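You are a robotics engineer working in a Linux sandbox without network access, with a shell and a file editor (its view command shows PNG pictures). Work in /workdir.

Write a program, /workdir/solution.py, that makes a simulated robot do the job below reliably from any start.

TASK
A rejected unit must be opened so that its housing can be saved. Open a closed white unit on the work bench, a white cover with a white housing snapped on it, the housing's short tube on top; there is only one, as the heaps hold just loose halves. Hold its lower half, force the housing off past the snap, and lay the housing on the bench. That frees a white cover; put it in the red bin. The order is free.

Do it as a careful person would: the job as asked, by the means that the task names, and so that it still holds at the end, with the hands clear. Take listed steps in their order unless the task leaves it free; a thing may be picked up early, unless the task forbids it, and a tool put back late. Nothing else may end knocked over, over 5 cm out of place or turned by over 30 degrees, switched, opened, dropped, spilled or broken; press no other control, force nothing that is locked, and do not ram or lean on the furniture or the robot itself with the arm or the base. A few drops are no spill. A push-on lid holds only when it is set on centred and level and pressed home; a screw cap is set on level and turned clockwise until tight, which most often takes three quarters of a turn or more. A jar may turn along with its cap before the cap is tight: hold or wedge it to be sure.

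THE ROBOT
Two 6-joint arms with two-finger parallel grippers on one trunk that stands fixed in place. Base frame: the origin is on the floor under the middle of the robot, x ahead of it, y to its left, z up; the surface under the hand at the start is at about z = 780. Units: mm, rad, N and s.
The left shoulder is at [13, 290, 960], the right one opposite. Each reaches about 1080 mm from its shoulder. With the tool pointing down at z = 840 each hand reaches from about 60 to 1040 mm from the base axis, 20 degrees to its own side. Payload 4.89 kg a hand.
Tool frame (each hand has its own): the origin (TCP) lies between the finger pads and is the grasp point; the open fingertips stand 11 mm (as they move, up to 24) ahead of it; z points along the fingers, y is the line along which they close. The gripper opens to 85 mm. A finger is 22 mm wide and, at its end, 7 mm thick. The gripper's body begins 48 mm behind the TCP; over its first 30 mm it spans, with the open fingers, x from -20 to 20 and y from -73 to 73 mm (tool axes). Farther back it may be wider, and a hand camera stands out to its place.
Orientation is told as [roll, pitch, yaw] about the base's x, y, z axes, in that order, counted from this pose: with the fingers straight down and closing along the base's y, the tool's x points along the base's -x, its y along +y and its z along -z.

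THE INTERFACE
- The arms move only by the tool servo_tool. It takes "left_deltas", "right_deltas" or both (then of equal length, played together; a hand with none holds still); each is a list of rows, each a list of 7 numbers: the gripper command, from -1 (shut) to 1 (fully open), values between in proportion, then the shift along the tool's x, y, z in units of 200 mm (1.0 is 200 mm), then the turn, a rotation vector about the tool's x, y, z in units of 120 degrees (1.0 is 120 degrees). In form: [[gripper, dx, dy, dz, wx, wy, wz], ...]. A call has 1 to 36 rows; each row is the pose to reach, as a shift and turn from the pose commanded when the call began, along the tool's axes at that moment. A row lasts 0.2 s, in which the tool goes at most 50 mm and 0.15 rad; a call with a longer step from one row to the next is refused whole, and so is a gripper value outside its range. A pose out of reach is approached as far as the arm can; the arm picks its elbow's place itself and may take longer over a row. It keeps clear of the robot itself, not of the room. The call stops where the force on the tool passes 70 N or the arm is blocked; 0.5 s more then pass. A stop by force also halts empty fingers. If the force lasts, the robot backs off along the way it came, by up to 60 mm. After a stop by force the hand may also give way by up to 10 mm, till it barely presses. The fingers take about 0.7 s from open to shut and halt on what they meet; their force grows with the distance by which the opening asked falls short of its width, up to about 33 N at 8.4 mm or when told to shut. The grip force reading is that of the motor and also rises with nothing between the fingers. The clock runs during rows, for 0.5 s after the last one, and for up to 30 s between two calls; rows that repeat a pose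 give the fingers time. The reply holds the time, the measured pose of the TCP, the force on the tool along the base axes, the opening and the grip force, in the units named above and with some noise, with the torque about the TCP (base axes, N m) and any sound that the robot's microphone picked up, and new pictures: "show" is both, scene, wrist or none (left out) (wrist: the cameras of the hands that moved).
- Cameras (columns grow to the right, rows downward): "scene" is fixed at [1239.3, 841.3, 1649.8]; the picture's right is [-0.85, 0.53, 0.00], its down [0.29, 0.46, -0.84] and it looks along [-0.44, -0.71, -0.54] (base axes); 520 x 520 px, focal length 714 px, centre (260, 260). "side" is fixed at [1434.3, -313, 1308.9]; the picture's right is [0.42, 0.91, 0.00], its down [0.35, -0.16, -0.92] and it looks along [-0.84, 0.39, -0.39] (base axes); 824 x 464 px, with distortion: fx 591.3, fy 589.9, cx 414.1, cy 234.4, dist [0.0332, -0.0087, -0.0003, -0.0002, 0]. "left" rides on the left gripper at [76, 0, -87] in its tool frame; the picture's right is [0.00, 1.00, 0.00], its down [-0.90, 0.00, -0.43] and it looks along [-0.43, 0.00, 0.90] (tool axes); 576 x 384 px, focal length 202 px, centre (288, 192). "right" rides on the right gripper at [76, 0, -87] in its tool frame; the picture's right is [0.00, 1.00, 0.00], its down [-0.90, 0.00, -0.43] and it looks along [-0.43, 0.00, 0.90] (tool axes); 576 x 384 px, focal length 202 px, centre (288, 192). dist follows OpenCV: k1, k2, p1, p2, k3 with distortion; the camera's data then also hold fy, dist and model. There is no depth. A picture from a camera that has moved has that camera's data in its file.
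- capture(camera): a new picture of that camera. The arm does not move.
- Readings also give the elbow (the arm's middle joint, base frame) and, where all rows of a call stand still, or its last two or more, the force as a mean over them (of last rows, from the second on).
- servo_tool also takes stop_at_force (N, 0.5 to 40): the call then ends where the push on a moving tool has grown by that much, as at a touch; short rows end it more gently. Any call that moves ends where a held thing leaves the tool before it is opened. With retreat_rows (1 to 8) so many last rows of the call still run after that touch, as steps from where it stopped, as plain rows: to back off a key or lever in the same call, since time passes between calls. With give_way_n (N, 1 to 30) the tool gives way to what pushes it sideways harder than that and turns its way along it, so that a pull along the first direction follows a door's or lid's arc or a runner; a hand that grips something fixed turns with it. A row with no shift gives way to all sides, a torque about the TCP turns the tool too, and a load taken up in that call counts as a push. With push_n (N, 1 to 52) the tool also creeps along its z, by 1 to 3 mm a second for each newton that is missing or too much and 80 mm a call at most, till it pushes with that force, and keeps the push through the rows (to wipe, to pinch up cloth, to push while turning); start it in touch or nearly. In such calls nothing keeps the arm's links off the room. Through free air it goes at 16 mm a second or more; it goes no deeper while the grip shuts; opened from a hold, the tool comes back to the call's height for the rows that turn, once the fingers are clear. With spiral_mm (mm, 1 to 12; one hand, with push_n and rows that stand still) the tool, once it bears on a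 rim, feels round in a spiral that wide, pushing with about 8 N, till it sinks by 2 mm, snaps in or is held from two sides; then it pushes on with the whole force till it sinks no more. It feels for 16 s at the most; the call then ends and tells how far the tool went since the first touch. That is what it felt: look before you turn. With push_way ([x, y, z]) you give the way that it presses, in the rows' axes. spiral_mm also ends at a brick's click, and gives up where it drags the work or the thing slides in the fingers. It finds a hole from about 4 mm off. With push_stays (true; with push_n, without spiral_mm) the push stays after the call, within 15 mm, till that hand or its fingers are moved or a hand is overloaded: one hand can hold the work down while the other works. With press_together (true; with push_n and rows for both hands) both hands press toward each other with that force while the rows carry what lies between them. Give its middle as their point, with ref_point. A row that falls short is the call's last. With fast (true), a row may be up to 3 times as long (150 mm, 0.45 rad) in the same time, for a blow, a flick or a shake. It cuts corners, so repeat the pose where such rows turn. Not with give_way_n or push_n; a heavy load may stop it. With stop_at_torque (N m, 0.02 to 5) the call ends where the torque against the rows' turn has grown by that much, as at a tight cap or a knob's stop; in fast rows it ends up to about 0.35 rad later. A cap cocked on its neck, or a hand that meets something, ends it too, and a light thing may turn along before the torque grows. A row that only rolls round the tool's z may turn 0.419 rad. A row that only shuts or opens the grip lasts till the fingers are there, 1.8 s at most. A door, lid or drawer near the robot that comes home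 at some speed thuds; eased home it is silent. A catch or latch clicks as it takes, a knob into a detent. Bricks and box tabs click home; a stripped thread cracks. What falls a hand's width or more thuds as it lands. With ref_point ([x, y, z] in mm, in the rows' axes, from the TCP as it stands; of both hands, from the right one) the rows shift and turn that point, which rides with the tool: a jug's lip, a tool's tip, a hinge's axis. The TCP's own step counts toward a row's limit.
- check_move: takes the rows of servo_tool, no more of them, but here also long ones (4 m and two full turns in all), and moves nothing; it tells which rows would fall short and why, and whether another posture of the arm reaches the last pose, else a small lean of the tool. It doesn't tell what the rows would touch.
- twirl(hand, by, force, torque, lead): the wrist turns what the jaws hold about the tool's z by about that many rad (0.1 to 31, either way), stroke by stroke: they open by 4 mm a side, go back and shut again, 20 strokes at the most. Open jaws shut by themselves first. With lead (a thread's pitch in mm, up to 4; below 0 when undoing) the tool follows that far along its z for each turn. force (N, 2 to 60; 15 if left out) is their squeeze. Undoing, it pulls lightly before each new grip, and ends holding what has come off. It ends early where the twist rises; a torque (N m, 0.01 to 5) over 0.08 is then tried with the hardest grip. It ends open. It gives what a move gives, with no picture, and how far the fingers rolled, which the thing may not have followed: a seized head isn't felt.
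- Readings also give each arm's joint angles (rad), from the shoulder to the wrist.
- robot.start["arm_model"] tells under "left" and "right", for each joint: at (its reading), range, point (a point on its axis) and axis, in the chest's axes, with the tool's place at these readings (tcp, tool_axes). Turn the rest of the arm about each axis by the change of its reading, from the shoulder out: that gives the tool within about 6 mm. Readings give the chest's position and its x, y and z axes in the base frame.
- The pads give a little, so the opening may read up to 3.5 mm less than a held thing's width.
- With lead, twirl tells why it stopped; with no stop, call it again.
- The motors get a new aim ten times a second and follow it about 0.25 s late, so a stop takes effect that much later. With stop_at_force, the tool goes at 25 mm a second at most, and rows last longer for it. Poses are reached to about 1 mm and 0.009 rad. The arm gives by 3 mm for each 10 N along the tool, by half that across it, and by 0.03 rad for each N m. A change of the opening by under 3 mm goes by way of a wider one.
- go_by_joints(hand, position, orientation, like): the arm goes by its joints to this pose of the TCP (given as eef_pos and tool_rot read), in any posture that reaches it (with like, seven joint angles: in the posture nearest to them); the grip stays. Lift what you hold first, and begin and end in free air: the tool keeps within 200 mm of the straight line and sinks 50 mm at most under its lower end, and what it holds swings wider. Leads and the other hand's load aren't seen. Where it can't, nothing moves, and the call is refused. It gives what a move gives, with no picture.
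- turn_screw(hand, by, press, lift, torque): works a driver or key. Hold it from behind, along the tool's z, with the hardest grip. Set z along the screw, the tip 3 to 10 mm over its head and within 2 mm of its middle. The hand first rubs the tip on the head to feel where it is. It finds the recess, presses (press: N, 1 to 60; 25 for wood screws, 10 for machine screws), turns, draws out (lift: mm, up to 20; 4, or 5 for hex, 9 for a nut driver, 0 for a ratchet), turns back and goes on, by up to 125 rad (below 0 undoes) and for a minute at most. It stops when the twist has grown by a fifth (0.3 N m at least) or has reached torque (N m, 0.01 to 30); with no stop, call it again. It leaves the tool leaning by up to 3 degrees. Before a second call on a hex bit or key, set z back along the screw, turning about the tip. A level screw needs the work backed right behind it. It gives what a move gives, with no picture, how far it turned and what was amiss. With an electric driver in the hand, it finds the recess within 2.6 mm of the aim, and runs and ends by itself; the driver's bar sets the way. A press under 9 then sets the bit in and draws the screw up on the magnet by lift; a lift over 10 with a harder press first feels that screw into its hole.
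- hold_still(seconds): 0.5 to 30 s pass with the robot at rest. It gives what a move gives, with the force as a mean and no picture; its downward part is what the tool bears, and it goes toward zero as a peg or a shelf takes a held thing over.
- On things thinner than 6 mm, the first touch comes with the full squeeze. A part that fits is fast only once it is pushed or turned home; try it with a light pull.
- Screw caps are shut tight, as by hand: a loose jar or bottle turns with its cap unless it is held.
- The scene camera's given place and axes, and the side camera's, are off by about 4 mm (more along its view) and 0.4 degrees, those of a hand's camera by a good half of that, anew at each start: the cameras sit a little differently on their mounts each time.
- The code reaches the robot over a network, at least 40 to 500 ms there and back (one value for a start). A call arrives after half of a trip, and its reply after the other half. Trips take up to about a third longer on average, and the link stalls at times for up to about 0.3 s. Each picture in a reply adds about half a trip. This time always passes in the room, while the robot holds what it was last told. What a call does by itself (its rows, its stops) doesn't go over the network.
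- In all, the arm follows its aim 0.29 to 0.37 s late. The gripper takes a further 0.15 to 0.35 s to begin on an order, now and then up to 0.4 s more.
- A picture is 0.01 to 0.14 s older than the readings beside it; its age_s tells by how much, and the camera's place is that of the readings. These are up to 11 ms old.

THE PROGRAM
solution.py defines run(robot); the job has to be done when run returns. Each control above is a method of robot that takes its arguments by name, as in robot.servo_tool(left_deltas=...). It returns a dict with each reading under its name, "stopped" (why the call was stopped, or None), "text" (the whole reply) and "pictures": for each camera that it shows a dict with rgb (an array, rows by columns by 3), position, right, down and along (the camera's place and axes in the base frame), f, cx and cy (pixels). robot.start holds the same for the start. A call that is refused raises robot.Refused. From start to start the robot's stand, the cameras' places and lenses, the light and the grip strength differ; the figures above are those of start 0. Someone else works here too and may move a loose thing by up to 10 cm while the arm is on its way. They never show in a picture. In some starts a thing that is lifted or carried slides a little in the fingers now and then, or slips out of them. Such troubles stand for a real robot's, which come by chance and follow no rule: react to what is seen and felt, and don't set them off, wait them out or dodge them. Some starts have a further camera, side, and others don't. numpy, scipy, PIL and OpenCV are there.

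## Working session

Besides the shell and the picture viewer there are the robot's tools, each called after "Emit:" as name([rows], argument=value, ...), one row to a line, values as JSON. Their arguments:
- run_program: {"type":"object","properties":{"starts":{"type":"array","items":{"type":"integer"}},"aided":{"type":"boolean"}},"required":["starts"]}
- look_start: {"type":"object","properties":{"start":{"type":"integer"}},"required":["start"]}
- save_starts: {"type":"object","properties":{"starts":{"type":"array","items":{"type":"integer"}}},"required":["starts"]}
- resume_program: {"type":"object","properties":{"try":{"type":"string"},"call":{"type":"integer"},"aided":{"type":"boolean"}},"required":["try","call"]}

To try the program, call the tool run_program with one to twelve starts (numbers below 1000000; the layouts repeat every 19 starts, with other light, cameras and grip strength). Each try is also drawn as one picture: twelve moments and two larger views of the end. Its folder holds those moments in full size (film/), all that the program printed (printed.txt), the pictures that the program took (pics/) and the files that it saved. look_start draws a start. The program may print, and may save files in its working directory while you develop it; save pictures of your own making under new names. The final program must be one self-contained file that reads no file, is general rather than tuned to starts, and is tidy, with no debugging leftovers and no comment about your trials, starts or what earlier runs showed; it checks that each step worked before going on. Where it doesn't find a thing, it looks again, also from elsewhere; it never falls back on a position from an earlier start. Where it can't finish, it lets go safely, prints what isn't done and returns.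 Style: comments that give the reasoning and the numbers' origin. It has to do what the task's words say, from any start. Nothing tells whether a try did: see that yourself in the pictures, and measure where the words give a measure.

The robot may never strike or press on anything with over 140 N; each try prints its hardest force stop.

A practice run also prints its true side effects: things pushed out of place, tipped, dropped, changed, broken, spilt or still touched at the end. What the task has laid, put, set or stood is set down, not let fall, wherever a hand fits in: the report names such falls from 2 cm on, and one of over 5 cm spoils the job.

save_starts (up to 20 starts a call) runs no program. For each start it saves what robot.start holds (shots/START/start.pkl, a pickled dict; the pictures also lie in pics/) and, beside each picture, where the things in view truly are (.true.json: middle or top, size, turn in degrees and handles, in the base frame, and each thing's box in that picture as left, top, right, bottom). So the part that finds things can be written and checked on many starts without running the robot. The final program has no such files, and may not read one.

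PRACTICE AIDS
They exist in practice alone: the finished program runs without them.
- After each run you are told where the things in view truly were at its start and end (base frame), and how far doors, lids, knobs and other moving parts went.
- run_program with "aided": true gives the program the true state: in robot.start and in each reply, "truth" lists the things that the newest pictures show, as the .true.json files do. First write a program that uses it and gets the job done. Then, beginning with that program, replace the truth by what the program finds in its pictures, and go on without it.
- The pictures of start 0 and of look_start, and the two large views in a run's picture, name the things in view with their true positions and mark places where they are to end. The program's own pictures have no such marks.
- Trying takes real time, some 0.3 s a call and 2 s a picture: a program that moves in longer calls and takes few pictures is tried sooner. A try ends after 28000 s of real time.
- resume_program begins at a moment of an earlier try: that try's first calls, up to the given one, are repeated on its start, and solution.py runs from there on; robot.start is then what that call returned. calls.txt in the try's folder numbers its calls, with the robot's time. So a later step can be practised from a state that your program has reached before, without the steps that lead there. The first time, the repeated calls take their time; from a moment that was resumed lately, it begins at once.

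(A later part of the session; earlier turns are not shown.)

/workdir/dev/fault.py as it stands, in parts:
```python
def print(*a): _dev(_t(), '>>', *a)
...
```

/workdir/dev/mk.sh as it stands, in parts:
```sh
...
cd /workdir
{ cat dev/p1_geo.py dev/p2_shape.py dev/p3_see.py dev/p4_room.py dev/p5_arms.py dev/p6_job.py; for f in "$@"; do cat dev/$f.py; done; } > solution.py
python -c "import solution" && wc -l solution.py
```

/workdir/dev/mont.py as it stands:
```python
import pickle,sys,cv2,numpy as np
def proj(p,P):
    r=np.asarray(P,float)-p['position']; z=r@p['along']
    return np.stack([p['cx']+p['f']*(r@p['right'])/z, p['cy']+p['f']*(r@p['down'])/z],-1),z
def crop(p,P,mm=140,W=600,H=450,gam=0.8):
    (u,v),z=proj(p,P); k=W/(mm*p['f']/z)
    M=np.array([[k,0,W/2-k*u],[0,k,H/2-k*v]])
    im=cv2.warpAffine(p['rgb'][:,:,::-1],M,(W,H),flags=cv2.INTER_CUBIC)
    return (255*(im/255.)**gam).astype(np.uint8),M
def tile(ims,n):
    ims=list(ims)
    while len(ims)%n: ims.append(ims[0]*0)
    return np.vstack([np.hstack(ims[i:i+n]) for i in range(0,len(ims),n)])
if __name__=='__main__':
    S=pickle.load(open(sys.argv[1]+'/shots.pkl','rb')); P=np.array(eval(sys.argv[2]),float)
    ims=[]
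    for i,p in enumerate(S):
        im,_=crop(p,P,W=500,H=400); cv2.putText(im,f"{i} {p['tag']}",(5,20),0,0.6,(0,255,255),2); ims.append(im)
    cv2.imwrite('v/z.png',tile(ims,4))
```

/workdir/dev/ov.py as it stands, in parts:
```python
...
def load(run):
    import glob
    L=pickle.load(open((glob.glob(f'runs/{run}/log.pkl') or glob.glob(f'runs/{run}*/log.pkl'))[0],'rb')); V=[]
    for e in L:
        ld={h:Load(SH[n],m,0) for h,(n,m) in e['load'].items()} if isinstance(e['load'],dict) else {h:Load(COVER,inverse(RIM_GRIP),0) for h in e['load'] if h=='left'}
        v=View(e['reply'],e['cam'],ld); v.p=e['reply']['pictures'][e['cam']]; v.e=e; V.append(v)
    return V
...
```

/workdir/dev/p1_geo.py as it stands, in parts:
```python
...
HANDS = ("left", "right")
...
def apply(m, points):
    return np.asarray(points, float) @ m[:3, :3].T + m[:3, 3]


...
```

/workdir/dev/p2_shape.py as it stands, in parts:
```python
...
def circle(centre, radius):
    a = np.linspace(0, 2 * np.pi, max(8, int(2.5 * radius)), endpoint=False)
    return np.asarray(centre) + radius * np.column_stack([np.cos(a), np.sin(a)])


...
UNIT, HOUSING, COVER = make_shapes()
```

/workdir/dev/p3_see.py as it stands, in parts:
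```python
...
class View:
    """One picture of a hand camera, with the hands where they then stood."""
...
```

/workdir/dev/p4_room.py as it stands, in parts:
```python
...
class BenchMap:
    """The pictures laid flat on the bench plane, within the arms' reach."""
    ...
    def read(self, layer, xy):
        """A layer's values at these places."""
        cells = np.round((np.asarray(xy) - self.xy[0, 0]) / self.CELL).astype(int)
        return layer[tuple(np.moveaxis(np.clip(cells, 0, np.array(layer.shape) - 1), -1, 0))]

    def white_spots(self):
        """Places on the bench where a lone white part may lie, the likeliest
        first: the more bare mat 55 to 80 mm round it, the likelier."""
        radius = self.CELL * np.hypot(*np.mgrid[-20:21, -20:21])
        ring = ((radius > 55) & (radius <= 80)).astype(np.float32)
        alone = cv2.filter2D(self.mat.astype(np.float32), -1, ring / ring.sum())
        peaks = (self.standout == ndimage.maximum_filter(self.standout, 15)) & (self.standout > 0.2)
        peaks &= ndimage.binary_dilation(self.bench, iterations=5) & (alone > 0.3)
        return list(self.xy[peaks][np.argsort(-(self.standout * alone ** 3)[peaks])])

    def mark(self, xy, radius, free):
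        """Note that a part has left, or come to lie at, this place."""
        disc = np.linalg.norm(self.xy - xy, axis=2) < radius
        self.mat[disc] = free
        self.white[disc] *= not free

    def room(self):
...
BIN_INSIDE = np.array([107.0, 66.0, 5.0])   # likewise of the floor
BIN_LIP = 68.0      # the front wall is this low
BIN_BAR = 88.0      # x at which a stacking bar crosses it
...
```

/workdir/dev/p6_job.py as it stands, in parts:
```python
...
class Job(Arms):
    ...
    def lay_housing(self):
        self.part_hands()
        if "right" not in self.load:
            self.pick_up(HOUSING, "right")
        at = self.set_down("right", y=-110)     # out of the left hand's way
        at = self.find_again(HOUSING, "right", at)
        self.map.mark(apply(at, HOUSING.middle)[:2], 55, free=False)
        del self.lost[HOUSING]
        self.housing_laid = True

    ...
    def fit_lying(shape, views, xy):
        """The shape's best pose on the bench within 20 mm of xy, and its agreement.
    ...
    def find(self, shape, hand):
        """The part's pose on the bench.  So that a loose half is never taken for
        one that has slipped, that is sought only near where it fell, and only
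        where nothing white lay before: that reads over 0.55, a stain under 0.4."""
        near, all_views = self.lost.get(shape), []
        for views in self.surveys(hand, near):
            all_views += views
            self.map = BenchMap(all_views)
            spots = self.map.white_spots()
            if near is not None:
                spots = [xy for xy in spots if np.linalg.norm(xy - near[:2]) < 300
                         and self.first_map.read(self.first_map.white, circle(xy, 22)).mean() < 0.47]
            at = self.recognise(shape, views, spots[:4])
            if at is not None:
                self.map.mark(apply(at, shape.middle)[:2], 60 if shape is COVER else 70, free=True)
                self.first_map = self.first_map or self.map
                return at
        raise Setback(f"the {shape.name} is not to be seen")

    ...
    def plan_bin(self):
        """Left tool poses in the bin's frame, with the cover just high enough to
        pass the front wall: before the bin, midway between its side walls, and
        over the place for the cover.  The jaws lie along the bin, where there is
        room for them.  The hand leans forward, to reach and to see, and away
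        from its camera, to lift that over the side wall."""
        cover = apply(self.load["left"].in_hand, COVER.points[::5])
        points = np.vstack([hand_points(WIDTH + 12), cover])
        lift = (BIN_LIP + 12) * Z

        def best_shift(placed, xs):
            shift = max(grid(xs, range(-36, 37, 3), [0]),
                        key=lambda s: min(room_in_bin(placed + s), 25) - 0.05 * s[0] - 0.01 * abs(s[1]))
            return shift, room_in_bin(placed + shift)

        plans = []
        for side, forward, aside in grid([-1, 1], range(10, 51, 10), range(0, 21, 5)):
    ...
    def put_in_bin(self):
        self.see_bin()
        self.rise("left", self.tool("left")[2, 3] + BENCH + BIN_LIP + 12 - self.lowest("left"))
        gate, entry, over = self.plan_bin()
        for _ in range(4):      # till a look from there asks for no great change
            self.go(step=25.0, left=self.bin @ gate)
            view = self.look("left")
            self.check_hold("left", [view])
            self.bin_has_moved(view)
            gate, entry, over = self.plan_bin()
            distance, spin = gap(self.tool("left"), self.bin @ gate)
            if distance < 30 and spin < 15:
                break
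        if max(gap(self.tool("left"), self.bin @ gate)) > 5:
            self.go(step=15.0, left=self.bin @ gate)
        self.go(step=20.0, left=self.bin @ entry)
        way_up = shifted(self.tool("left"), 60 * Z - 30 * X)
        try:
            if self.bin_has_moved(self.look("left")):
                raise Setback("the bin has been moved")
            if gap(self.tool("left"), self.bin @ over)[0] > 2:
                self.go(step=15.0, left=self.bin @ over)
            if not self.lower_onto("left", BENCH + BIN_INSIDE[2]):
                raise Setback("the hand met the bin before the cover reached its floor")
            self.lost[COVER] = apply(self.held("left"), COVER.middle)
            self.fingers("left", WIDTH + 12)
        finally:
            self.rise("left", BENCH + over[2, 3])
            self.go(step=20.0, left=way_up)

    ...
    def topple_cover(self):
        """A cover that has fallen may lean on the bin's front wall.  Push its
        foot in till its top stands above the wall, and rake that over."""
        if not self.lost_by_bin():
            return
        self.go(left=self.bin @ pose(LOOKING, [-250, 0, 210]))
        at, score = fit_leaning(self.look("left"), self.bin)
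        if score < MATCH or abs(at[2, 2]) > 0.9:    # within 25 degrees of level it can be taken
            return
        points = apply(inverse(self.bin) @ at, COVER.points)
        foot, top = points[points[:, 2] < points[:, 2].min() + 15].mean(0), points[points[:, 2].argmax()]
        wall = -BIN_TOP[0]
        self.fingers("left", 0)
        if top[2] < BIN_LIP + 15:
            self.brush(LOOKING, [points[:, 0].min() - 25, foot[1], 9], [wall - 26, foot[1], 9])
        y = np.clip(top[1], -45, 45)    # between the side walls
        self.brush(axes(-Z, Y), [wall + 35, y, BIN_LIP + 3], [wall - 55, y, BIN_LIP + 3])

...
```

View /workdir/v/z.png

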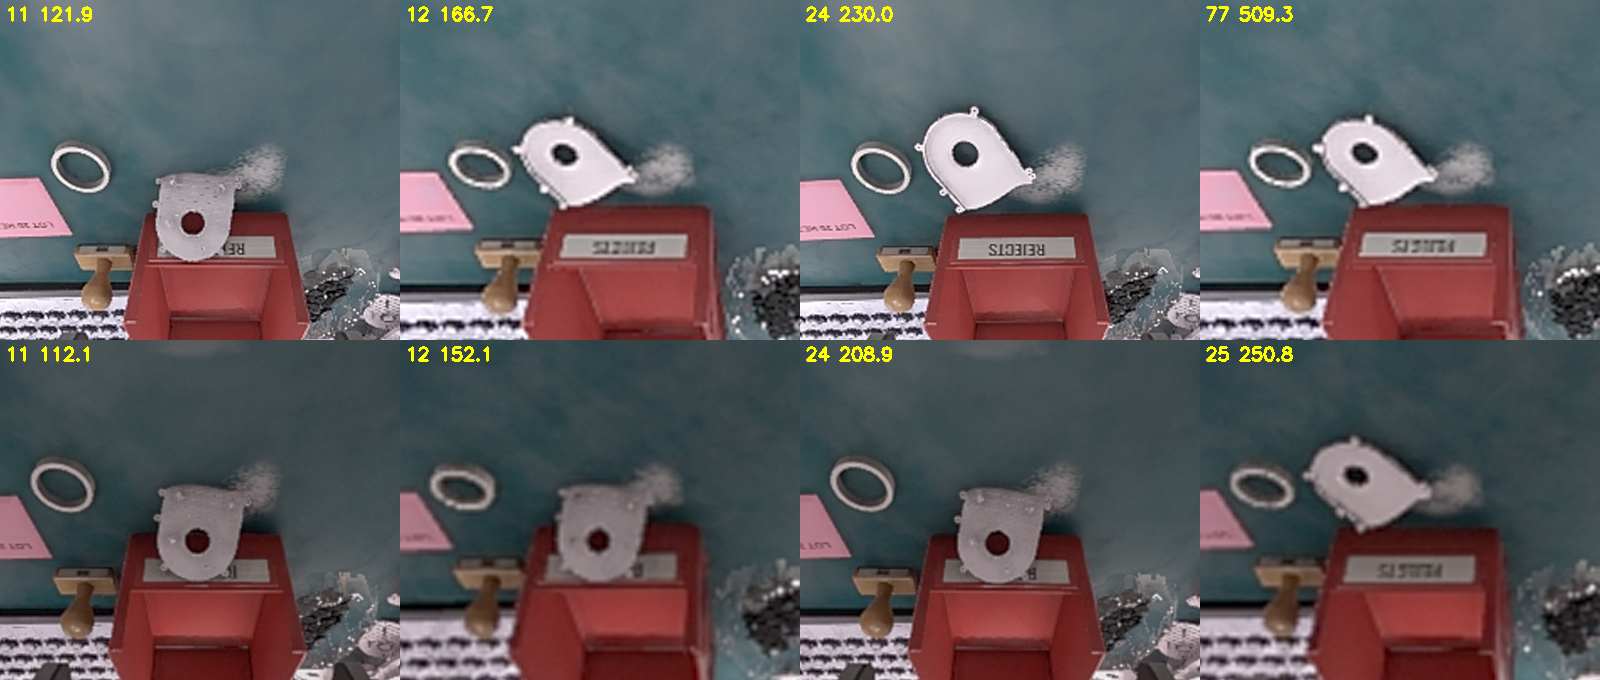

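```bash
cd /workdir && python - <<'E'
import sys; sys.path.insert(0,'dev')
from ov import *
V=load('026_start7'); F=BenchMap(V[:2]); ims=[]
for ks in ([12,13],[12,13,14],[12,13,14,15,16]):
    m=BenchMap([V[k] for k in ks])
    radius = m.CELL * np.hypot(*np.mgrid[-20:21, -20:21]); ring = ((radius > 55) & (radius <= 80)).astype(np.float32)
    alone = cv2.filter2D(m.mat.astype(np.float32), -1, ring / ring.sum())
    peaks = (m.standout == ndimage.maximum_filter(m.standout, 15)) & (m.standout > 0.2)
    for ij in np.argwhere(peaks):
        xy=m.xy[tuple(ij)]
        if np.linalg.norm(xy-[740,100])<300: print(ks,xy,'so %.2f alone %.2f bench %d first %.2f now %.2f'%(m.standout[tuple(ij)],alone[tuple(ij)],m.bench[tuple(ij)],F.read(F.white,circle(xy,22)).mean(),m.read(m.white,circle(xy,22)).mean()))
    ims.append(np.dstack([m.mat*120,m.bench*80,np.clip(m.white*150,0,255)]).astype(np.uint8)[::-1,::-1])
ims.append(np.dstack([F.mat*120,F.bench*80,np.clip(F.white*150,0,255)]).astype(np.uint8)[::-1,::-1])
cv2.imwrite('v/z.png',cv2.resize(np.vstack([np.hstack(ims[:2]),np.hstack(ims[2:])]),None,fx=1.6,fy=1.6))
E
```

```text
[12, 13] [ 580. -128.] so 0.61 alone 0.89 bench 1 first 0.62 now 1.04
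[12, 13] [732.  -4.] so 0.25 alone 0.53 bench 1 first 0.60 now 0.56
[12, 13] [748.  76.] so 0.77 alone 0.22 bench 1 first 0.00 now 1.05
[12, 13] [768. -72.] so 0.36 alone 0.49 bench 1 first 0.75 now 0.71
[12, 13] [ 772. -140.] so 0.42 alone 0.49 bench 1 first 0.86 now 0.78
[12, 13] [804. 348.] so 0.37 alone 0.58 bench 1 first 0.76 now 0.83
[12, 13] [840. 132.] so 0.52 alone 0.11 bench 1 first -0.00 now 0.44
[12, 13] [844.  68.] so 0.52 alone 0.13 bench 1 first -0.14 now 0.47
[12, 13] [872. 232.] so 0.27 alone 0.41 bench 1 first -0.03 now 0.19
[12, 13] [872. 360.] so 0.27 alone 0.26 bench 1 first 0.84 now 0.85
[12, 13] [956. -92.] so 0.44 alone 0.26 bench 1 first 0.91 now 0.87
[12, 13] [956. -12.] so 0.53 alone 0.10 bench 1 first 0.38 now 0.42
[12, 13] [996. 212.] so 0.24 alone 0.27 bench 1 first 0.08 now 0.21
[12, 13, 14] [ 588. -128.] so 0.61 alone 0.87 bench 1 first 0.80 now 1.02
[12, 13, 14] [588.   8.] so 0.20 alone 0.94 bench 1 first 0.00 now 0.00
[12, 13, 14] [744.  80.] so 0.76 alone 0.29 bench 1 first -0.01 now 1.02
[12, 13, 14] [764. -64.] so 0.45 alone 0.46 bench 1 first 0.64 now 0.79
[12, 13, 14] [ 768. -136.] so 0.50 alone 0.32 bench 1 first 0.85 now 0.88
[12, 13, 14] [804. 356.] so 0.41 alone 0.58 bench 1 first 0.68 now 0.76
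[12, 13, 14] [836. 140.] so 0.43 alone 0.13 bench 1 first 0.08 now 0.31
[12, 13, 14] [840.  80.] so 0.52 alone 0.11 bench 1 first -0.02 now 0.34
[12, 13, 14] [852. -16.] so 0.21 alone 0.16 bench 1 first 0.00 now 0.10
[12, 13, 14] [856. 240.] so 0.25 alone 0.45 bench 1 first 0.14 now 0.11
[12, 13, 14] [948. -84.] so 0.49 alone 0.00 bench 0 first 0.87 now 0.85
[12, 13, 14] [948. -20.] so 0.40 alone 0.00 bench 0 first 0.49 now 0.53
[12, 13, 14, 15, 16] [ 588. -128.] so 0.61 alone 0.89 bench 1 first 0.80 now 1.02
[12, 13, 14, 15, 16] [588.   8.] so 0.20 alone 0.94 bench 1 first 0.00 now 0.00
[12, 13, 14, 15, 16] [744.  80.] so 0.76 alone 0.29 bench 1 first -0.01 now 1.02
[12, 13, 14, 15, 16] [764. -64.] so 0.45 alone 0.46 bench 1 first 0.64 now 0.79
[12, 13, 14, 15, 16] [ 768. -136.] so 0.50 alone 0.33 bench 1 first 0.85 now 0.88
[12, 13, 14, 15, 16] [804. 356.] so 0.41 alone 0.58 bench 1 first 0.68 now 0.76
[12, 13, 14, 15, 16] [836. 140.] so 0.43 alone 0.13 bench 1 first 0.08 now 0.31
[12, 13, 14, 15, 16] [840.  80.] so 0.52 alone 0.11 bench 1 first -0.02 now 0.34
[12, 13, 14, 15, 16] [852. -16.] so 0.21 alone 0.16 bench 1 first 0.00 now 0.10
[12, 13, 14, 15, 16] [856. 240.] so 0.25 alone 0.45 bench 1 first 0.14 now 0.11
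[12, 13, 14, 15, 16] [948. -84.] so 0.49 alone 0.00 bench 1 first 0.87 now 0.85
[12, 13, 14, 15, 16] [948. -20.] so 0.40 alone 0.00 bench 1 first 0.49 now 0.53
```

View /workdir/v/z.png

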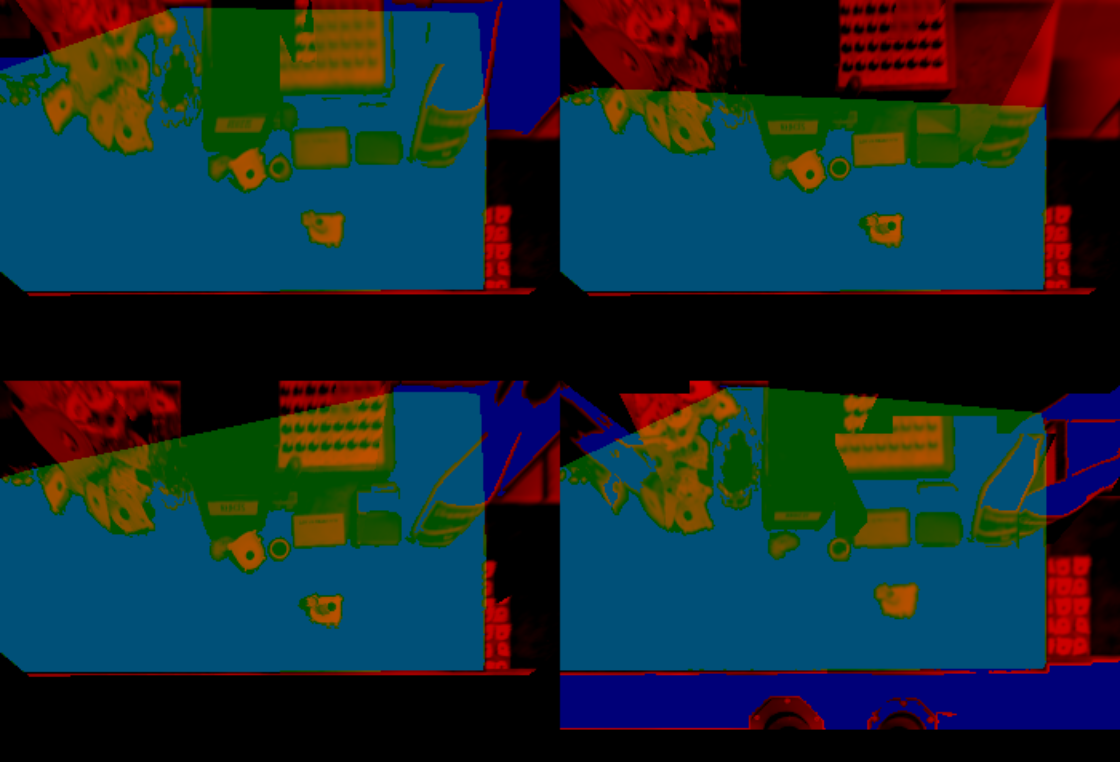

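```bash
cd /workdir && python - <<'E'
s=open('dev/p4_room.py').read()
s=s.replace('''        peaks &= ndimage.binary_dilation(self.bench, iterations=5) & (alone > 0.3)
        return list(self.xy[peaks][np.argsort(-(self.standout * alone ** 3)[peaks])])
''','''        peaks &= ndimage.binary_dilation(self.bench, iterations=5)
        return list(self.xy[peaks][np.argsort(-(self.standout * alone ** 3)[peaks])])

    def whiteness(self, xy):
        """Of a part lying there: over 0.55 for white things, under 0.4 for a stain."""
        return self.read(self.white, circle(xy, 22)).mean()
''')
s=s.replace('''        self.mat[disc] = free
        self.white[disc] *= not free
''','''        self.mat[disc], self.white[disc] = free, not free
''')
s=s.replace("BIN_LIP = 68.0 ","BIN_LIP = 69.0 ")
open('dev/p4_room.py','w').write(s)
s=open('dev/p6_job.py').read()
s=s.replace('''        where nothing white lay before: that reads over 0.55, a stain under 0.4."""''','''        where nothing white lay before."""''')
s=s.replace('''                spots = [xy for xy in spots if np.linalg.norm(xy - near[:2]) < 300
                         and self.first_map.read(self.first_map.white, circle(xy, 22)).mean() < 0.47]
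''','''                spots = [xy for xy in sorted(spots, key=self.map.whiteness, reverse=True)
                         if np.linalg.norm(xy - near[:2]) < 300 and self.first_map.whiteness(xy) < 0.47]
''')
s=s.replace('''        self.map.mark(apply(at, HOUSING.middle)[:2], 55, free=False)
''','''        for bench_map in (self.first_map, self.map):
            bench_map.mark(apply(at, HOUSING.middle)[:2], 55, free=False)
''')
s=s.replace("lift = (BIN_LIP + 12) * Z","lift = (BIN_LIP + 11) * Z").replace("BENCH + BIN_LIP + 12 - self.lowest","BENCH + BIN_LIP + 11 - self.lowest")
s=s.replace("[wall + 35, y, BIN_LIP + 3], [wall - 55, y, BIN_LIP + 3]","[wall + 35, y, BIN_LIP + 2], [wall - 55, y, BIN_LIP + 2]")
s=s.replace("[wall - 26, foot[1], 9]","[wall - 20, foot[1], 9]")
open('dev/p6_job.py','w').write(s)
E
grep -e CASE -e '>>' -e plan_bin runs/026_start4/dev.txt runs/026_start14/dev.txt | cut -c1-140; grep -n "MATCH\b" dev/p6_job.py | head -3
python - <<'E'
import sys,pickle,os; os.chdir('/workdir'); sys.path.insert(0,'dev')
from ov import *
# first search on all 19 saved starts
for s in range(19):
    st=pickle.load(open(f'shots/{s}/start.pkl','rb')); views=[View(st,h,{}) for h in HANDS]
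    m=BenchMap(views); sp=m.white_spots()[:4]
    print(s,[(xy.astype(int).tolist(),round(Job.fit_lying(UNIT,views,xy)[1],2)) for xy in sp])
E
```

```text
runs/026_start4/dev.txt:CASE ('lean', (55, -1, 80, 20)) /workdir/runs/026_start4
runs/026_start4/dev.txt: 94.6 >> Setback: the left hand fell short of its aim
runs/026_start4/dev.txt: 95.7 plan_bin [-10.    0.  151.5] [-10.    0.  151.5] z[ 34.2   0.  -94. ] x[   0. -100.    0.]
runs/026_start4/dev.txt:100.0 plan_bin [-10.    0.  152.4] [-10.    0.  152.4] z[ 34.2   0.  -94. ] x[   0. -100.    0.]
runs/026_start4/dev.txt:130.9 >> Done: housing on the bench, cover in the red bin.
runs/026_start14/dev.txt:CASE ('lean', (42, -1, 87, 10)) /workdir/runs/026_start14
runs/026_start14/dev.txt:104.4 >> Setback: the left hand fell short of its aim
runs/026_start14/dev.txt:106.0 plan_bin [-10.    0.  151.3] [-10.    0.  151.3] z[ 34.2   0.  -94. ] x[   0. -100.    0.]
runs/026_start14/dev.txt:110.4 plan_bin [-10.    0.  156.1] [-10.    0.  156.1] z[ 34.2   0.  -94. ] x[   0. -100.    0.]
runs/026_start14/dev.txt:147.7 >> Done: housing on the bench, cover in the red bin.
23:MATCH = 0.42        # agreement of a part in full view is 0.45 to 0.7, of other things under 0.37
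109:            if score > MATCH and (other is None or score > self.fit_lying(other, views, apply(at, shape.middle))[1]):
507:        if score < MATCH or abs(at[2, 2]) > 0.9:    # within 25 degrees of level it can be taken
0 [([656, -168], np.float64(0.52)), ([784, 144], np.float64(0.26)), ([780, 4], np.float64(0.24)), ([820, -144], np.float64(0.29))]
1 [([604, -168], np.float64(0.55)), ([736, 144], np.float64(0.18)), ([872, 552], np.float64(0.23)), ([804, 348], np.float64(0.26))]
2 [([556, -164], np.float64(0.51)), ([812, -408], np.float64(0.24)), ([680, 144], np.float64(0.2)), ([784, -528], np.float64(0.21))]
3 [([656, -164], np.float64(0.53)), ([784, 144], np.float64(0.22)), ([824, -144], np.float64(0.29)), ([1000, -452], np.float64(0.12))]
4 [([604, -168], np.float64(0.58)), ([736, 144], np.float64(0.2)), ([800, 352], np.float64(0.3)), ([772, -144], np.float64(0.31))]
5 [([552, -164], np.float64(0.56)), ([820, 552], np.float64(0.26)), ([600, 204], np.float64(0.11)), ([792, -380], np.float64(0.18))]
6 [([656, -168], np.float64(0.52)), ([788, 148], np.float64(0.26)), ([1148, 288], np.float64(0.44)), ([924, -392], np.float64(0.12))]
7 [([604, -160], np.float64(0.53)), ([876, 568], np.float64(0.36)), ([736, 144], np.float64(0.22)), ([724, 4], np.float64(0.25))]
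8 [([552, -164], np.float64(0.56)), ([604, 208], np.float64(0.1)), ([720, -140], np.float64(0.28)), ([772, -536], np.float64(0.27))]
9 [([660, -164], np.float64(0.54)), ([788, 144], np.float64(0.22)), ([784, 0], np.float64(0.24)), ([856, 356], np.float64(0.29))]
10 [([600, -164], np.float64(0.54)), ([736, 144], np.float64(0.23)), ([724, 0], np.float64(0.2)), ([860, 560], np.float64(0.22))]
11 [([552, -164], np.float64(0.59)), ([796, -520], np.float64(0.16)), ([684, 148], np.float64(0.22)), ([812, 560], np.float64(0.21))]
12 [([604, -168], np.float64(0.55)), ([868, -392], np.float64(0.2)), ([736, 144], np.float64(0.25)), ([732, 4], np.float64(0.22))]
13 [([552, -160], np.float64(0.59)), ([792, -376], np.float64(0.16)), ([688, 140], np.float64(0.19)), ([756, 348], np.float64(0.28))]
14 [([604, -168], np.float64(0.54)), ([728, 144], np.float64(0.17)), ([772, -148], np.float64(0.24)), ([800, 352], np.float64(0.28))]
15 [([556, -168], np.float64(0.58)), ([836, -436], np.float64(0.19)), ([684, 140], np.float64(0.22)), ([1028, -496], np.float64(0.24))]
16 [([552, -168], np.float64(0.58)), ([684, 148], np.float64(0.21)), ([1000, -508], np.float64(0.09)), ([1004, -448], np.float64(0.25))]
17 [([556, -164], np.float64(0.57)), ([688, 144], np.float64(0.21)), ([820, 560], np.float64(0.26)), ([756, 356], np.float64(0.3))]
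18 [([552, -168], np.float64(0.58)), ([652, 256], np.float64(0.11)), ([688, 144], np.float64(0.2)), ([824, 556], np.float64(0.19))]
```

```bash
cd /workdir; ls; ls dev; cat dev/mk.sh; wc -l dev/p*.py
```

```text
dev
pics
runs
shots
solution.py
start0
v
ba.py
chaos.py
chaos1.py
dragtest.py
e1.py
e2.py
e3.py
e4.py
e5.py
e6.py
fault.py
fault1.py
lib.py
mk.sh
mont.py
ov.py
p1_geo.py
p2_shape.py
p3_see.py
p4_old.py
p4_room.py
p5_arms.py
p6_job.py
p6_old.py
rect.py
rel.py
rel1.py
resume.py
sum.sh
t1.py
t10.py
t11.py
t12.py
t13.py
t14.py
t15.py
t16.py
t17.py
t18.py
t2.py
t3.py
t4.py
t5.py
t6.py
t7.py
t8.py
t9.py
tail.py
tri.py
views.pkl
vs.py
#!/bin/bash
cd /workdir
{ cat dev/p1_geo.py dev/p2_shape.py dev/p3_see.py dev/p4_room.py dev/p5_arms.py dev/p6_job.py; for f in "$@"; do cat dev/$f.py; done; } > solution.py
python -c "import solution" && wc -l solution.py
   89 dev/p1_geo.py
  132 dev/p2_shape.py
  149 dev/p3_see.py
  145 dev/p4_old.py
  185 dev/p4_room.py
  139 dev/p5_arms.py
  550 dev/p6_job.py
  455 dev/p6_old.py
 1844 total
```

```bash
cd /workdir; cat dev/p1_geo.py dev/p2_shape.py
```

```text
"""Open the rejected unit: save its housing, put its cover in the red bin.

The right hand lifts the unit by the housing's tube and tips it by 45 degrees,
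low over a clear part of the bench.  The left hand pinches the cover's rim from
the side and the right hand draws the housing off.  The housing is laid on the
bench and the cover is set down on the floor of the bin.

The parts are located by fitting their edges in the hand cameras' pictures.
Units are mm, N and degrees; a pose is a 4 x 4 matrix in the base frame.
"""
import collections
import itertools

import cv2
import numpy as np
from scipy import ndimage, optimize
from scipy.spatial.transform import Rotation

X, Y, Z = np.eye(3)
BENCH = 780.0                       # height of the bench top, as given
SHOULDER = 290.0                    # y of the left shoulder, as given
DOWN = np.diag([-1.0, 1.0, -1.0])   # tool axes at roll = pitch = yaw = 0
HANDS = ("left", "right")


class Setback(Exception):
    """A step didn't work.  The job goes on from the state that it left."""


class Slip(Setback):
    """A part has fallen out of the fingers."""


# ---------------------------------------------------------------- geometry

def unit(v):
    v = np.asarray(v, float)
    return v / np.maximum(np.linalg.norm(v, axis=-1, keepdims=True), 1e-9)


def turn(axis, degrees):
    return Rotation.from_rotvec(unit(axis) * np.radians(degrees)).as_matrix()


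def angle(a, b):
    """Degrees between two directions."""
    return np.degrees(np.arccos(np.clip(unit(a) @ unit(b), -1, 1)))


def axes(z, x):
    """Axes with the given z, and with x as near the given one as can be."""
    z = unit(z)
    y = unit(np.cross(z, x))
    return np.column_stack([np.cross(y, z), y, z])


def pose(rotation=np.eye(3), position=(0, 0, 0)):
    m = np.eye(4)
    m[:3, :3], m[:3, 3] = rotation, position
    return m


def shifted(m, by):
    return pose(m[:3, :3], m[:3, 3] + by)


def apply(m, points):
    return np.asarray(points, float) @ m[:3, :3].T + m[:3, 3]


def inverse(m):
    return pose(m[:3, :3].T, -m[:3, :3].T @ m[:3, 3])


def heading(m):
    """Degrees by which its x is turned about the vertical."""
    return np.degrees(np.arctan2(m[1, 0], m[0, 0]))


def gap(a, b):
    """Distance and angle between two poses."""
    spin = Rotation.from_matrix(a[:3, :3].T @ b[:3, :3]).magnitude()
    return np.linalg.norm(a[:3, 3] - b[:3, 3]), np.degrees(spin)


def grid(*ranges):
    return np.array(list(itertools.product(*ranges)), float)


# ---------------------------------------------------------------- the parts
# Part frame: the origin is the middle of the tube's mouth, z points out of the
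# tube, y toward the body's round end, x across its two flat sides.  The sizes
# were triangulated from close pictures of the parts.

WIDTH = 64.0        # across the flat sides, alike for housing and cover
TUBE = 25.4         # the opening of fingers that hold the tube
DECK = -25.5        # the housing's top face
SEAM = -34.4        # where housing and cover meet
SOLE = -40.6        # the cover's underside: its rim is only 6 mm high
SIDE_END = -10.8    # y at which a screw boss ends the free part of one flat side
BOSSES = [(-35.7, -34.4), (-35.7, -13.7), (-24.3, 25.7), (35.4, -44.6),
          (35.4, -39.0), (27.9, 21.9)]
CUP = (19.4, 28.8)  # a shallow cup on the housing, beside the tube
CUP_BOSSES = [(10.2, 40.6), (26.4, 41.2), (33.4, 24.2)]
PINS = [(-20.8, -32.4, -53.2), (20.4, -32.4, -53.2), (-20.5, 2.8, -53.2),
        (11.5, 19.3, -46.8)]    # under the cover: x, y, and z of the tip


def circle(centre, radius):
    a = np.linspace(0, 2 * np.pi, max(8, int(2.5 * radius)), endpoint=False)
    return np.asarray(centre) + radius * np.column_stack([np.cos(a), np.sin(a)])


def body_outline(inset=0.0):
    """A half circle, two flat sides and a wavy end, which may be set in."""
    a = np.linspace(0, np.pi, 41)
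    r = WIDTH / 2
    x = np.linspace(-r, r, 27)
    y = np.interp(x, [-32, -28, -22, -15, -8, 0, 15, 21, 26, 32],
                  [-35.5, -39.5, -42.3, -44.2, -45.2, -45.6, -45.2, -46, -47.6, -49.7]) + inset
    return np.vstack([r * np.column_stack([np.cos(a), np.sin(a)]),
                      np.linspace([-r, 0], [-r, y[0]], 15)[1:-1],
                      np.column_stack([x, y]),
                      np.linspace([r, y[-1]], [r, 0], 21)[1:-1]])


def peg(centre, radius, low, high, top_radius=None):
    foot = circle(centre, radius)
    return foot, centre + (foot - centre) * (top_radius or radius) / radius, low, high


class Shape:
    """A part as a union of upright blocks (lower outline, upper outline, low,
    high) less some hollows, with points along the edges that a camera may see."""

    CELL = 0.5
    CORNER = np.array([-45.0, -56.0, -58.0])
    CELLS = np.array([180, 210, 124])

    def __init__(self, name, blocks, hollows, rests):
        self.name = name
        self.rests = unit(rests)    # the ways it can lie: 'up' in the part frame
        self.solid = np.zeros(self.CELLS[::-1], np.uint8)
        edges = []
        for sign, group in ((1, blocks), (-1, hollows)):
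            for lower, upper, low, high in group:
                self._fill(lower, upper, low, high, sign > 0)
                edges += self._edges(lower, upper, low, high, sign)
        self.points, self.along, self.outward, self.before, self.after = (
            np.concatenate(e) for e in zip(*edges))
        self.box = np.array([self.points.min(0) - 6, self.points.max(0) + 6])
        self.middle = self.box.mean(0)

    def _fill(self, lower, upper, low, high, value):
        for k in range(self.CELLS[2]):
            t = (self.CORNER[2] + k * self.CELL - low) / (high - low)
            if 0 <= t <= 1:
                cells = (lower + t * (upper - lower) - self.CORNER[:2]) / self.CELL
                cv2.fillPoly(self.solid[k], [np.round(cells).astype(np.int32)], int(value))

    @staticmethod
    def _edges(lower, upper, low, high, sign):
        """Rims always show as edges.  An upright line shows only where the wall
        turns away from the eye, so the normals before and after it are kept."""
        n = len(lower)
        foot, head = np.c_[lower, np.full(n, low)], np.c_[upper, np.full(n, high)]
        never = np.zeros((n, 3))
        edges = []
        for rim, up in ((foot, -Z), (head, Z)):
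            along = unit(np.roll(rim, -1, 0) - np.roll(rim, 1, 0))
            edges.append((rim, along, sign * np.cross(along, Z) + up, never, never))
        if sign > 0:
            after = np.cross(unit(np.roll(foot, -1, 0) - foot), Z)
            before = np.roll(after, 1, 0)
            for z in np.arange(low + 1.5, high - 1, 2.5):
                line = foot + (head - foot) * (z - low) / (high - low)
                edges.append((line, unit(head - foot), unit(before + after), before, after))
        return edges

    def seen_from(self, eye):
        """Indices of the edge points in sight from a place in the part frame."""
        rays = unit(eye - self.points)
        keep = np.flatnonzero((rays * self.before).sum(1) * (rays * self.after).sum(1) <= 0)
        first = self.points[keep] + 0.9 * self.outward[keep]
        reach = np.r_[0:12:1.0, 12:90:2.0]
        cells = (first[:, None] + rays[keep, None] * reach[:, None] - self.CORNER) / self.CELL
        i, j, k = np.clip(np.round(cells).astype(int), 0, self.CELLS - 1).transpose(2, 0, 1)
        return keep[~self.solid[k, j, i].any(1)]

    def resting(self, up, yaw, xy):
        """Its pose lying on the bench, with its middle over xy."""
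        rotation = turn(Z, yaw) @ axes(up, X).T
        x, y, _ = rotation @ self.middle
        return pose(rotation, [xy[0] - x, xy[1] - y, BENCH - (self.points @ up).min()])


def make_shapes():
    def bosses(low, high):
        return [peg(b, 2.7, low, high) for b in BOSSES]

    def slot(x):
        side = np.linspace(-26.4, -20.4, 4)
        ring = np.vstack([np.c_[np.full(4, x + 0.9), side], np.c_[np.full(4, x - 0.9), side[::-1]]])
        return ring, ring, DECK - 1, DECK

    top = [(body_outline(), body_outline(0.5), SEAM, DECK),
           peg((0, 0), 13.0, DECK, 0, 12.3), peg(CUP, 13.0, -28.0, -19.8)]
    top += [peg(b, 2.5, -26.5, -19.8) for b in CUP_BOSSES]
    top_hollows = [peg((0, 0), 10.5, DECK, 0), peg(CUP, 11.4, -24.0, -19.8), slot(-29.4), slot(29.2)]
    bottom = [(body_outline(11.0), body_outline(), SOLE, SEAM)]     # chamfered at the wavy end
    bottom += [peg((x, y), 1.2, z, SOLE, 2.0) for x, y, z in PINS]
    hole = [peg((0, 0), 9.6, SOLE, SEAM)]
    on_pins = (-0.137, -0.165, 0.977)   # on two long pins and the short one
    return (Shape("unit", top + bottom + bosses(-37.2, -30.8), top_hollows + hole, [on_pins]),
            Shape("housing", top + bosses(SEAM, -30.8), top_hollows, [Z]),
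            Shape("cover", bottom + bosses(-37.2, SEAM), hole, [on_pins, -Z]))


UNIT, HOUSING, COVER = make_shapes()
```

```bash
cd /workdir; cat dev/p3_see.py
```

```text
# ---------------------------------------------------------------- seeing

def fingertips(opening):
    """How far the fingertips stand ahead of the TCP.  They swing on 57 mm
    links, from the given 24 mm when shut to 11 mm when fully open."""
    return np.sqrt(57.15 ** 2 - (opening / 2 - 6.2) ** 2) - 33.15


def hand_boxes(opening):
    """Boxes round the pads, the finger links and the body, in the tool frame."""
    w, tip = opening / 2, fingertips(opening)
    boxes = [([-38, -38, -200], [38, 38, -78]), ([-20, -40, -78], [20, 40, -48])]
    for s in (-1, 1):
        boxes += [([-12, s * (w - 1), -40], [12, s * (w + 9), tip + 1]),
                  ([-9, s * (w + 5), -40], [9, s * (w + 15), tip - 4]),
                  ([-20, s * min(w, 12), -78], [20, s * 73, tip - 56]),
                  ([-15, s * w, -60], [15, s * (w + 25), tip - 36])]
    return np.array(boxes, float)


def hand_points(opening):
    """Points all over the hand, with the camera, a 28 mm block behind its
    lens, and the box that stands out on the other side."""
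    boxes = np.concatenate([hand_boxes(opening), [([-56, -18, -118], [-35, 18, -78])]])
    camera = apply(pose(turn(Y, -25.5), [76, 0, -87]), grid([-14, 0, 14], [-18, 0, 18], [-28, -14, 0]))
    return np.vstack([grid(*np.linspace(low, high, 6).T) for low, high in boxes] + [camera])


def tool_pose(reply, hand):
    rotation = Rotation.from_euler("xyz", reply[hand + "_tool_rot"]).as_matrix() @ DOWN
    return pose(rotation, reply[hand + "_eef_pos"])


def sample(image, pixels):
    flat = np.ascontiguousarray(pixels, np.float32).reshape(-1, pixels.shape[-2], 2)
    out = cv2.remap(image, flat, None, cv2.INTER_LINEAR)
    return out.reshape(pixels.shape[:-1] + image.shape[2:])


class View:
    """One picture of a hand camera, with the hands where they then stood."""

    def __init__(self, reply, camera, loads):
        p = reply["pictures"][camera]
        self.camera = camera
        self.eye = np.array(p["position"], float)
        self.axes = np.column_stack([p["right"], p["down"], p["along"]])
        self.f, self.centre = p["f"], np.array([p["cx"], p["cy"]]) - 0.5
        self.hands = [(inverse(tool_pose(reply, h)), hand_boxes(reply[h + "_opening"])) for h in HANDS]
        self.loads = [(inverse(tool_pose(reply, h) @ load.in_hand), load.shape.box[None])
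                      for h, load in loads.items()]
        self.rgb = cv2.GaussianBlur(p["rgb"].astype(np.float32), (0, 0), 0.7)
        # The green bench lacks red and the bin lacks green; white has both.  Dividing
        # by the local brightness makes the contrast the same in light and in shade.
        white = self.rgb[..., :2].min(2)
        gy, gx = np.gradient(white) / (cv2.GaussianBlur(white, (0, 0), 8) + 25)
        self.slope = np.dstack([gx, gy])
        # Edge direction as a doubled angle, of length near 1 at any clear edge.
        self.grain = np.dstack([gx * gx - gy * gy, 2 * gx * gy]) / (gx * gx + gy * gy + 0.03 ** 2)[..., None]

    def project(self, points):
        c = (points - self.eye) @ self.axes
        return self.centre + self.f * c[..., :2] / np.maximum(c[..., 2:], 1.0)

    def shows(self, points, laden=True):
        """Which points are in the picture and not behind a hand, nor, if laden,
        behind what the hands hold."""
        pixels = self.project(points)
        free = ((pixels > 2) & (pixels < np.array(self.rgb.shape[1::-1]) - 3)).all(1)
        for to_tool, boxes in self.hands + (self.loads if laden else []):
            eye = apply(to_tool, self.eye)
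            ray = apply(to_tool, points) - eye + 1e-9
            a, b = (boxes[:, 0, None] - eye) / ray, (boxes[:, 1, None] - eye) / ray
            enter, leave = np.minimum(a, b).max(2), np.maximum(a, b).min(2)
            free &= ~((enter < leave) & (leave > 0) & (enter < 1)).any(0)
        return free

    def edges(self, shape, at):
        """The shape's edge points in sight at a pose, and their normals in the picture."""
        seen = shape.seen_from(apply(inverse(at), self.eye))
        seen = seen[self.shows(apply(at, shape.points[seen]), laden=False)]
        points = apply(at, shape.points[seen])
        along = self.project(points + shape.along[seen] @ at[:3, :3].T) - self.project(points)
        return points, unit(along[:, ::-1] * [1, -1])


def agreement(grain, pixels, normals):
    """Per point, 1 where the picture has an edge running as the model's does."""
    nx, ny = normals.T
    return (sample(grain, pixels) * np.column_stack([nx * nx - ny * ny, 2 * nx * ny])).sum(-1)


def refine(shape, views, at, reaches=(7, 5, 4, 3, 2, 2, 2)):
    """Draw the shape's edges onto the pictures' edges, looking so many pixels
    to each side.  Each camera may be off its given place, as stated, and most
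    so along its view.  Returns the pose and the mean agreement there."""
    cameras = sorted({v.camera for v in views})
    off = np.zeros((len(cameras), 3))
    for reach in reaches:
        middle = apply(at, shape.middle)
        normal = np.diag(1 / np.r_[[8] * 3, [0.15] * 3, np.tile([1.1, 1.1, 2.2], len(cameras)) / 5] ** 2)
        pull = -normal @ np.r_[np.zeros(6), off.ravel()]
        for view in views:
            c = cameras.index(view.camera)
            points, normals = view.edges(shape, shifted(at, view.axes @ off[c]))
            if len(points) < 10:
                continue
            steps = np.arange(-reach, reach + 0.1, 0.25)
            pixels = view.project(points)
            slope = sample(view.slope, pixels[:, None] + normals[:, None] * steps[:, None])
            across = np.abs((slope * normals[:, None]).sum(2))
            strength = np.maximum(2 * across - np.linalg.norm(slope, axis=2), 0)
            best = (np.sqrt(strength) * np.exp(-0.5 * (steps / (1.5 * reach)) ** 2)).argmax(1)
            miss, found = steps[best], strength[np.arange(len(best)), best]
            weight = found ** 2 / (found ** 2 + 0.04 ** 2) / (1 + (miss / (0.4 * reach)) ** 2)
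            rate = np.column_stack([((view.project(points + e) - pixels) * normals).sum(1) for e in np.eye(3)])
            jacobian = np.zeros((len(points), len(pull)))
            jacobian[:, :6] = np.c_[rate, np.cross(points - middle, rate)]
            jacobian[:, 6 + 3 * c:9 + 3 * c] = rate @ view.axes
            normal += jacobian.T @ (jacobian * weight[:, None])
            pull += jacobian.T @ (miss * weight)
        step = np.linalg.solve(normal, pull)
        spin = Rotation.from_rotvec(step[3:6]).as_matrix()
        at = pose(spin, middle + step[:3] - spin @ middle) @ at
        off += step[6:].reshape(-1, 3)
    marks = [np.zeros(10)]      # so that a shape all but out of sight scores low
    for view in views:
        points, normals = view.edges(shape, shifted(at, view.axes @ off[cameras.index(view.camera)]))
        if len(points):
            marks.append(agreement(view.grain, view.project(points), normals))
    return at, np.concatenate(marks).mean()


def search(shape, views, guesses, shifts, keep=5):
    """Try every guess at every shift on blurred edges, then refine the best few."""
    blurred = [cv2.GaussianBlur(v.grain, (0, 0), 2.0) for v in views]
    ranked = []
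    for guess in guesses:
        total, count = np.zeros(len(shifts)), 10
        for view, grain in zip(views, blurred):
            points, normals = view.edges(shape, guess)
            if len(points):
                total += agreement(grain, view.project(points + shifts[:, None]), normals).sum(1)
                count += len(points)
        ranked.append((total.max() / count, shifted(guess, shifts[total.argmax()])))
    ranked.sort(key=lambda r: -r[0])
    return max((refine(shape, views, at) for _, at in ranked[:keep]), key=lambda r: r[1])
```

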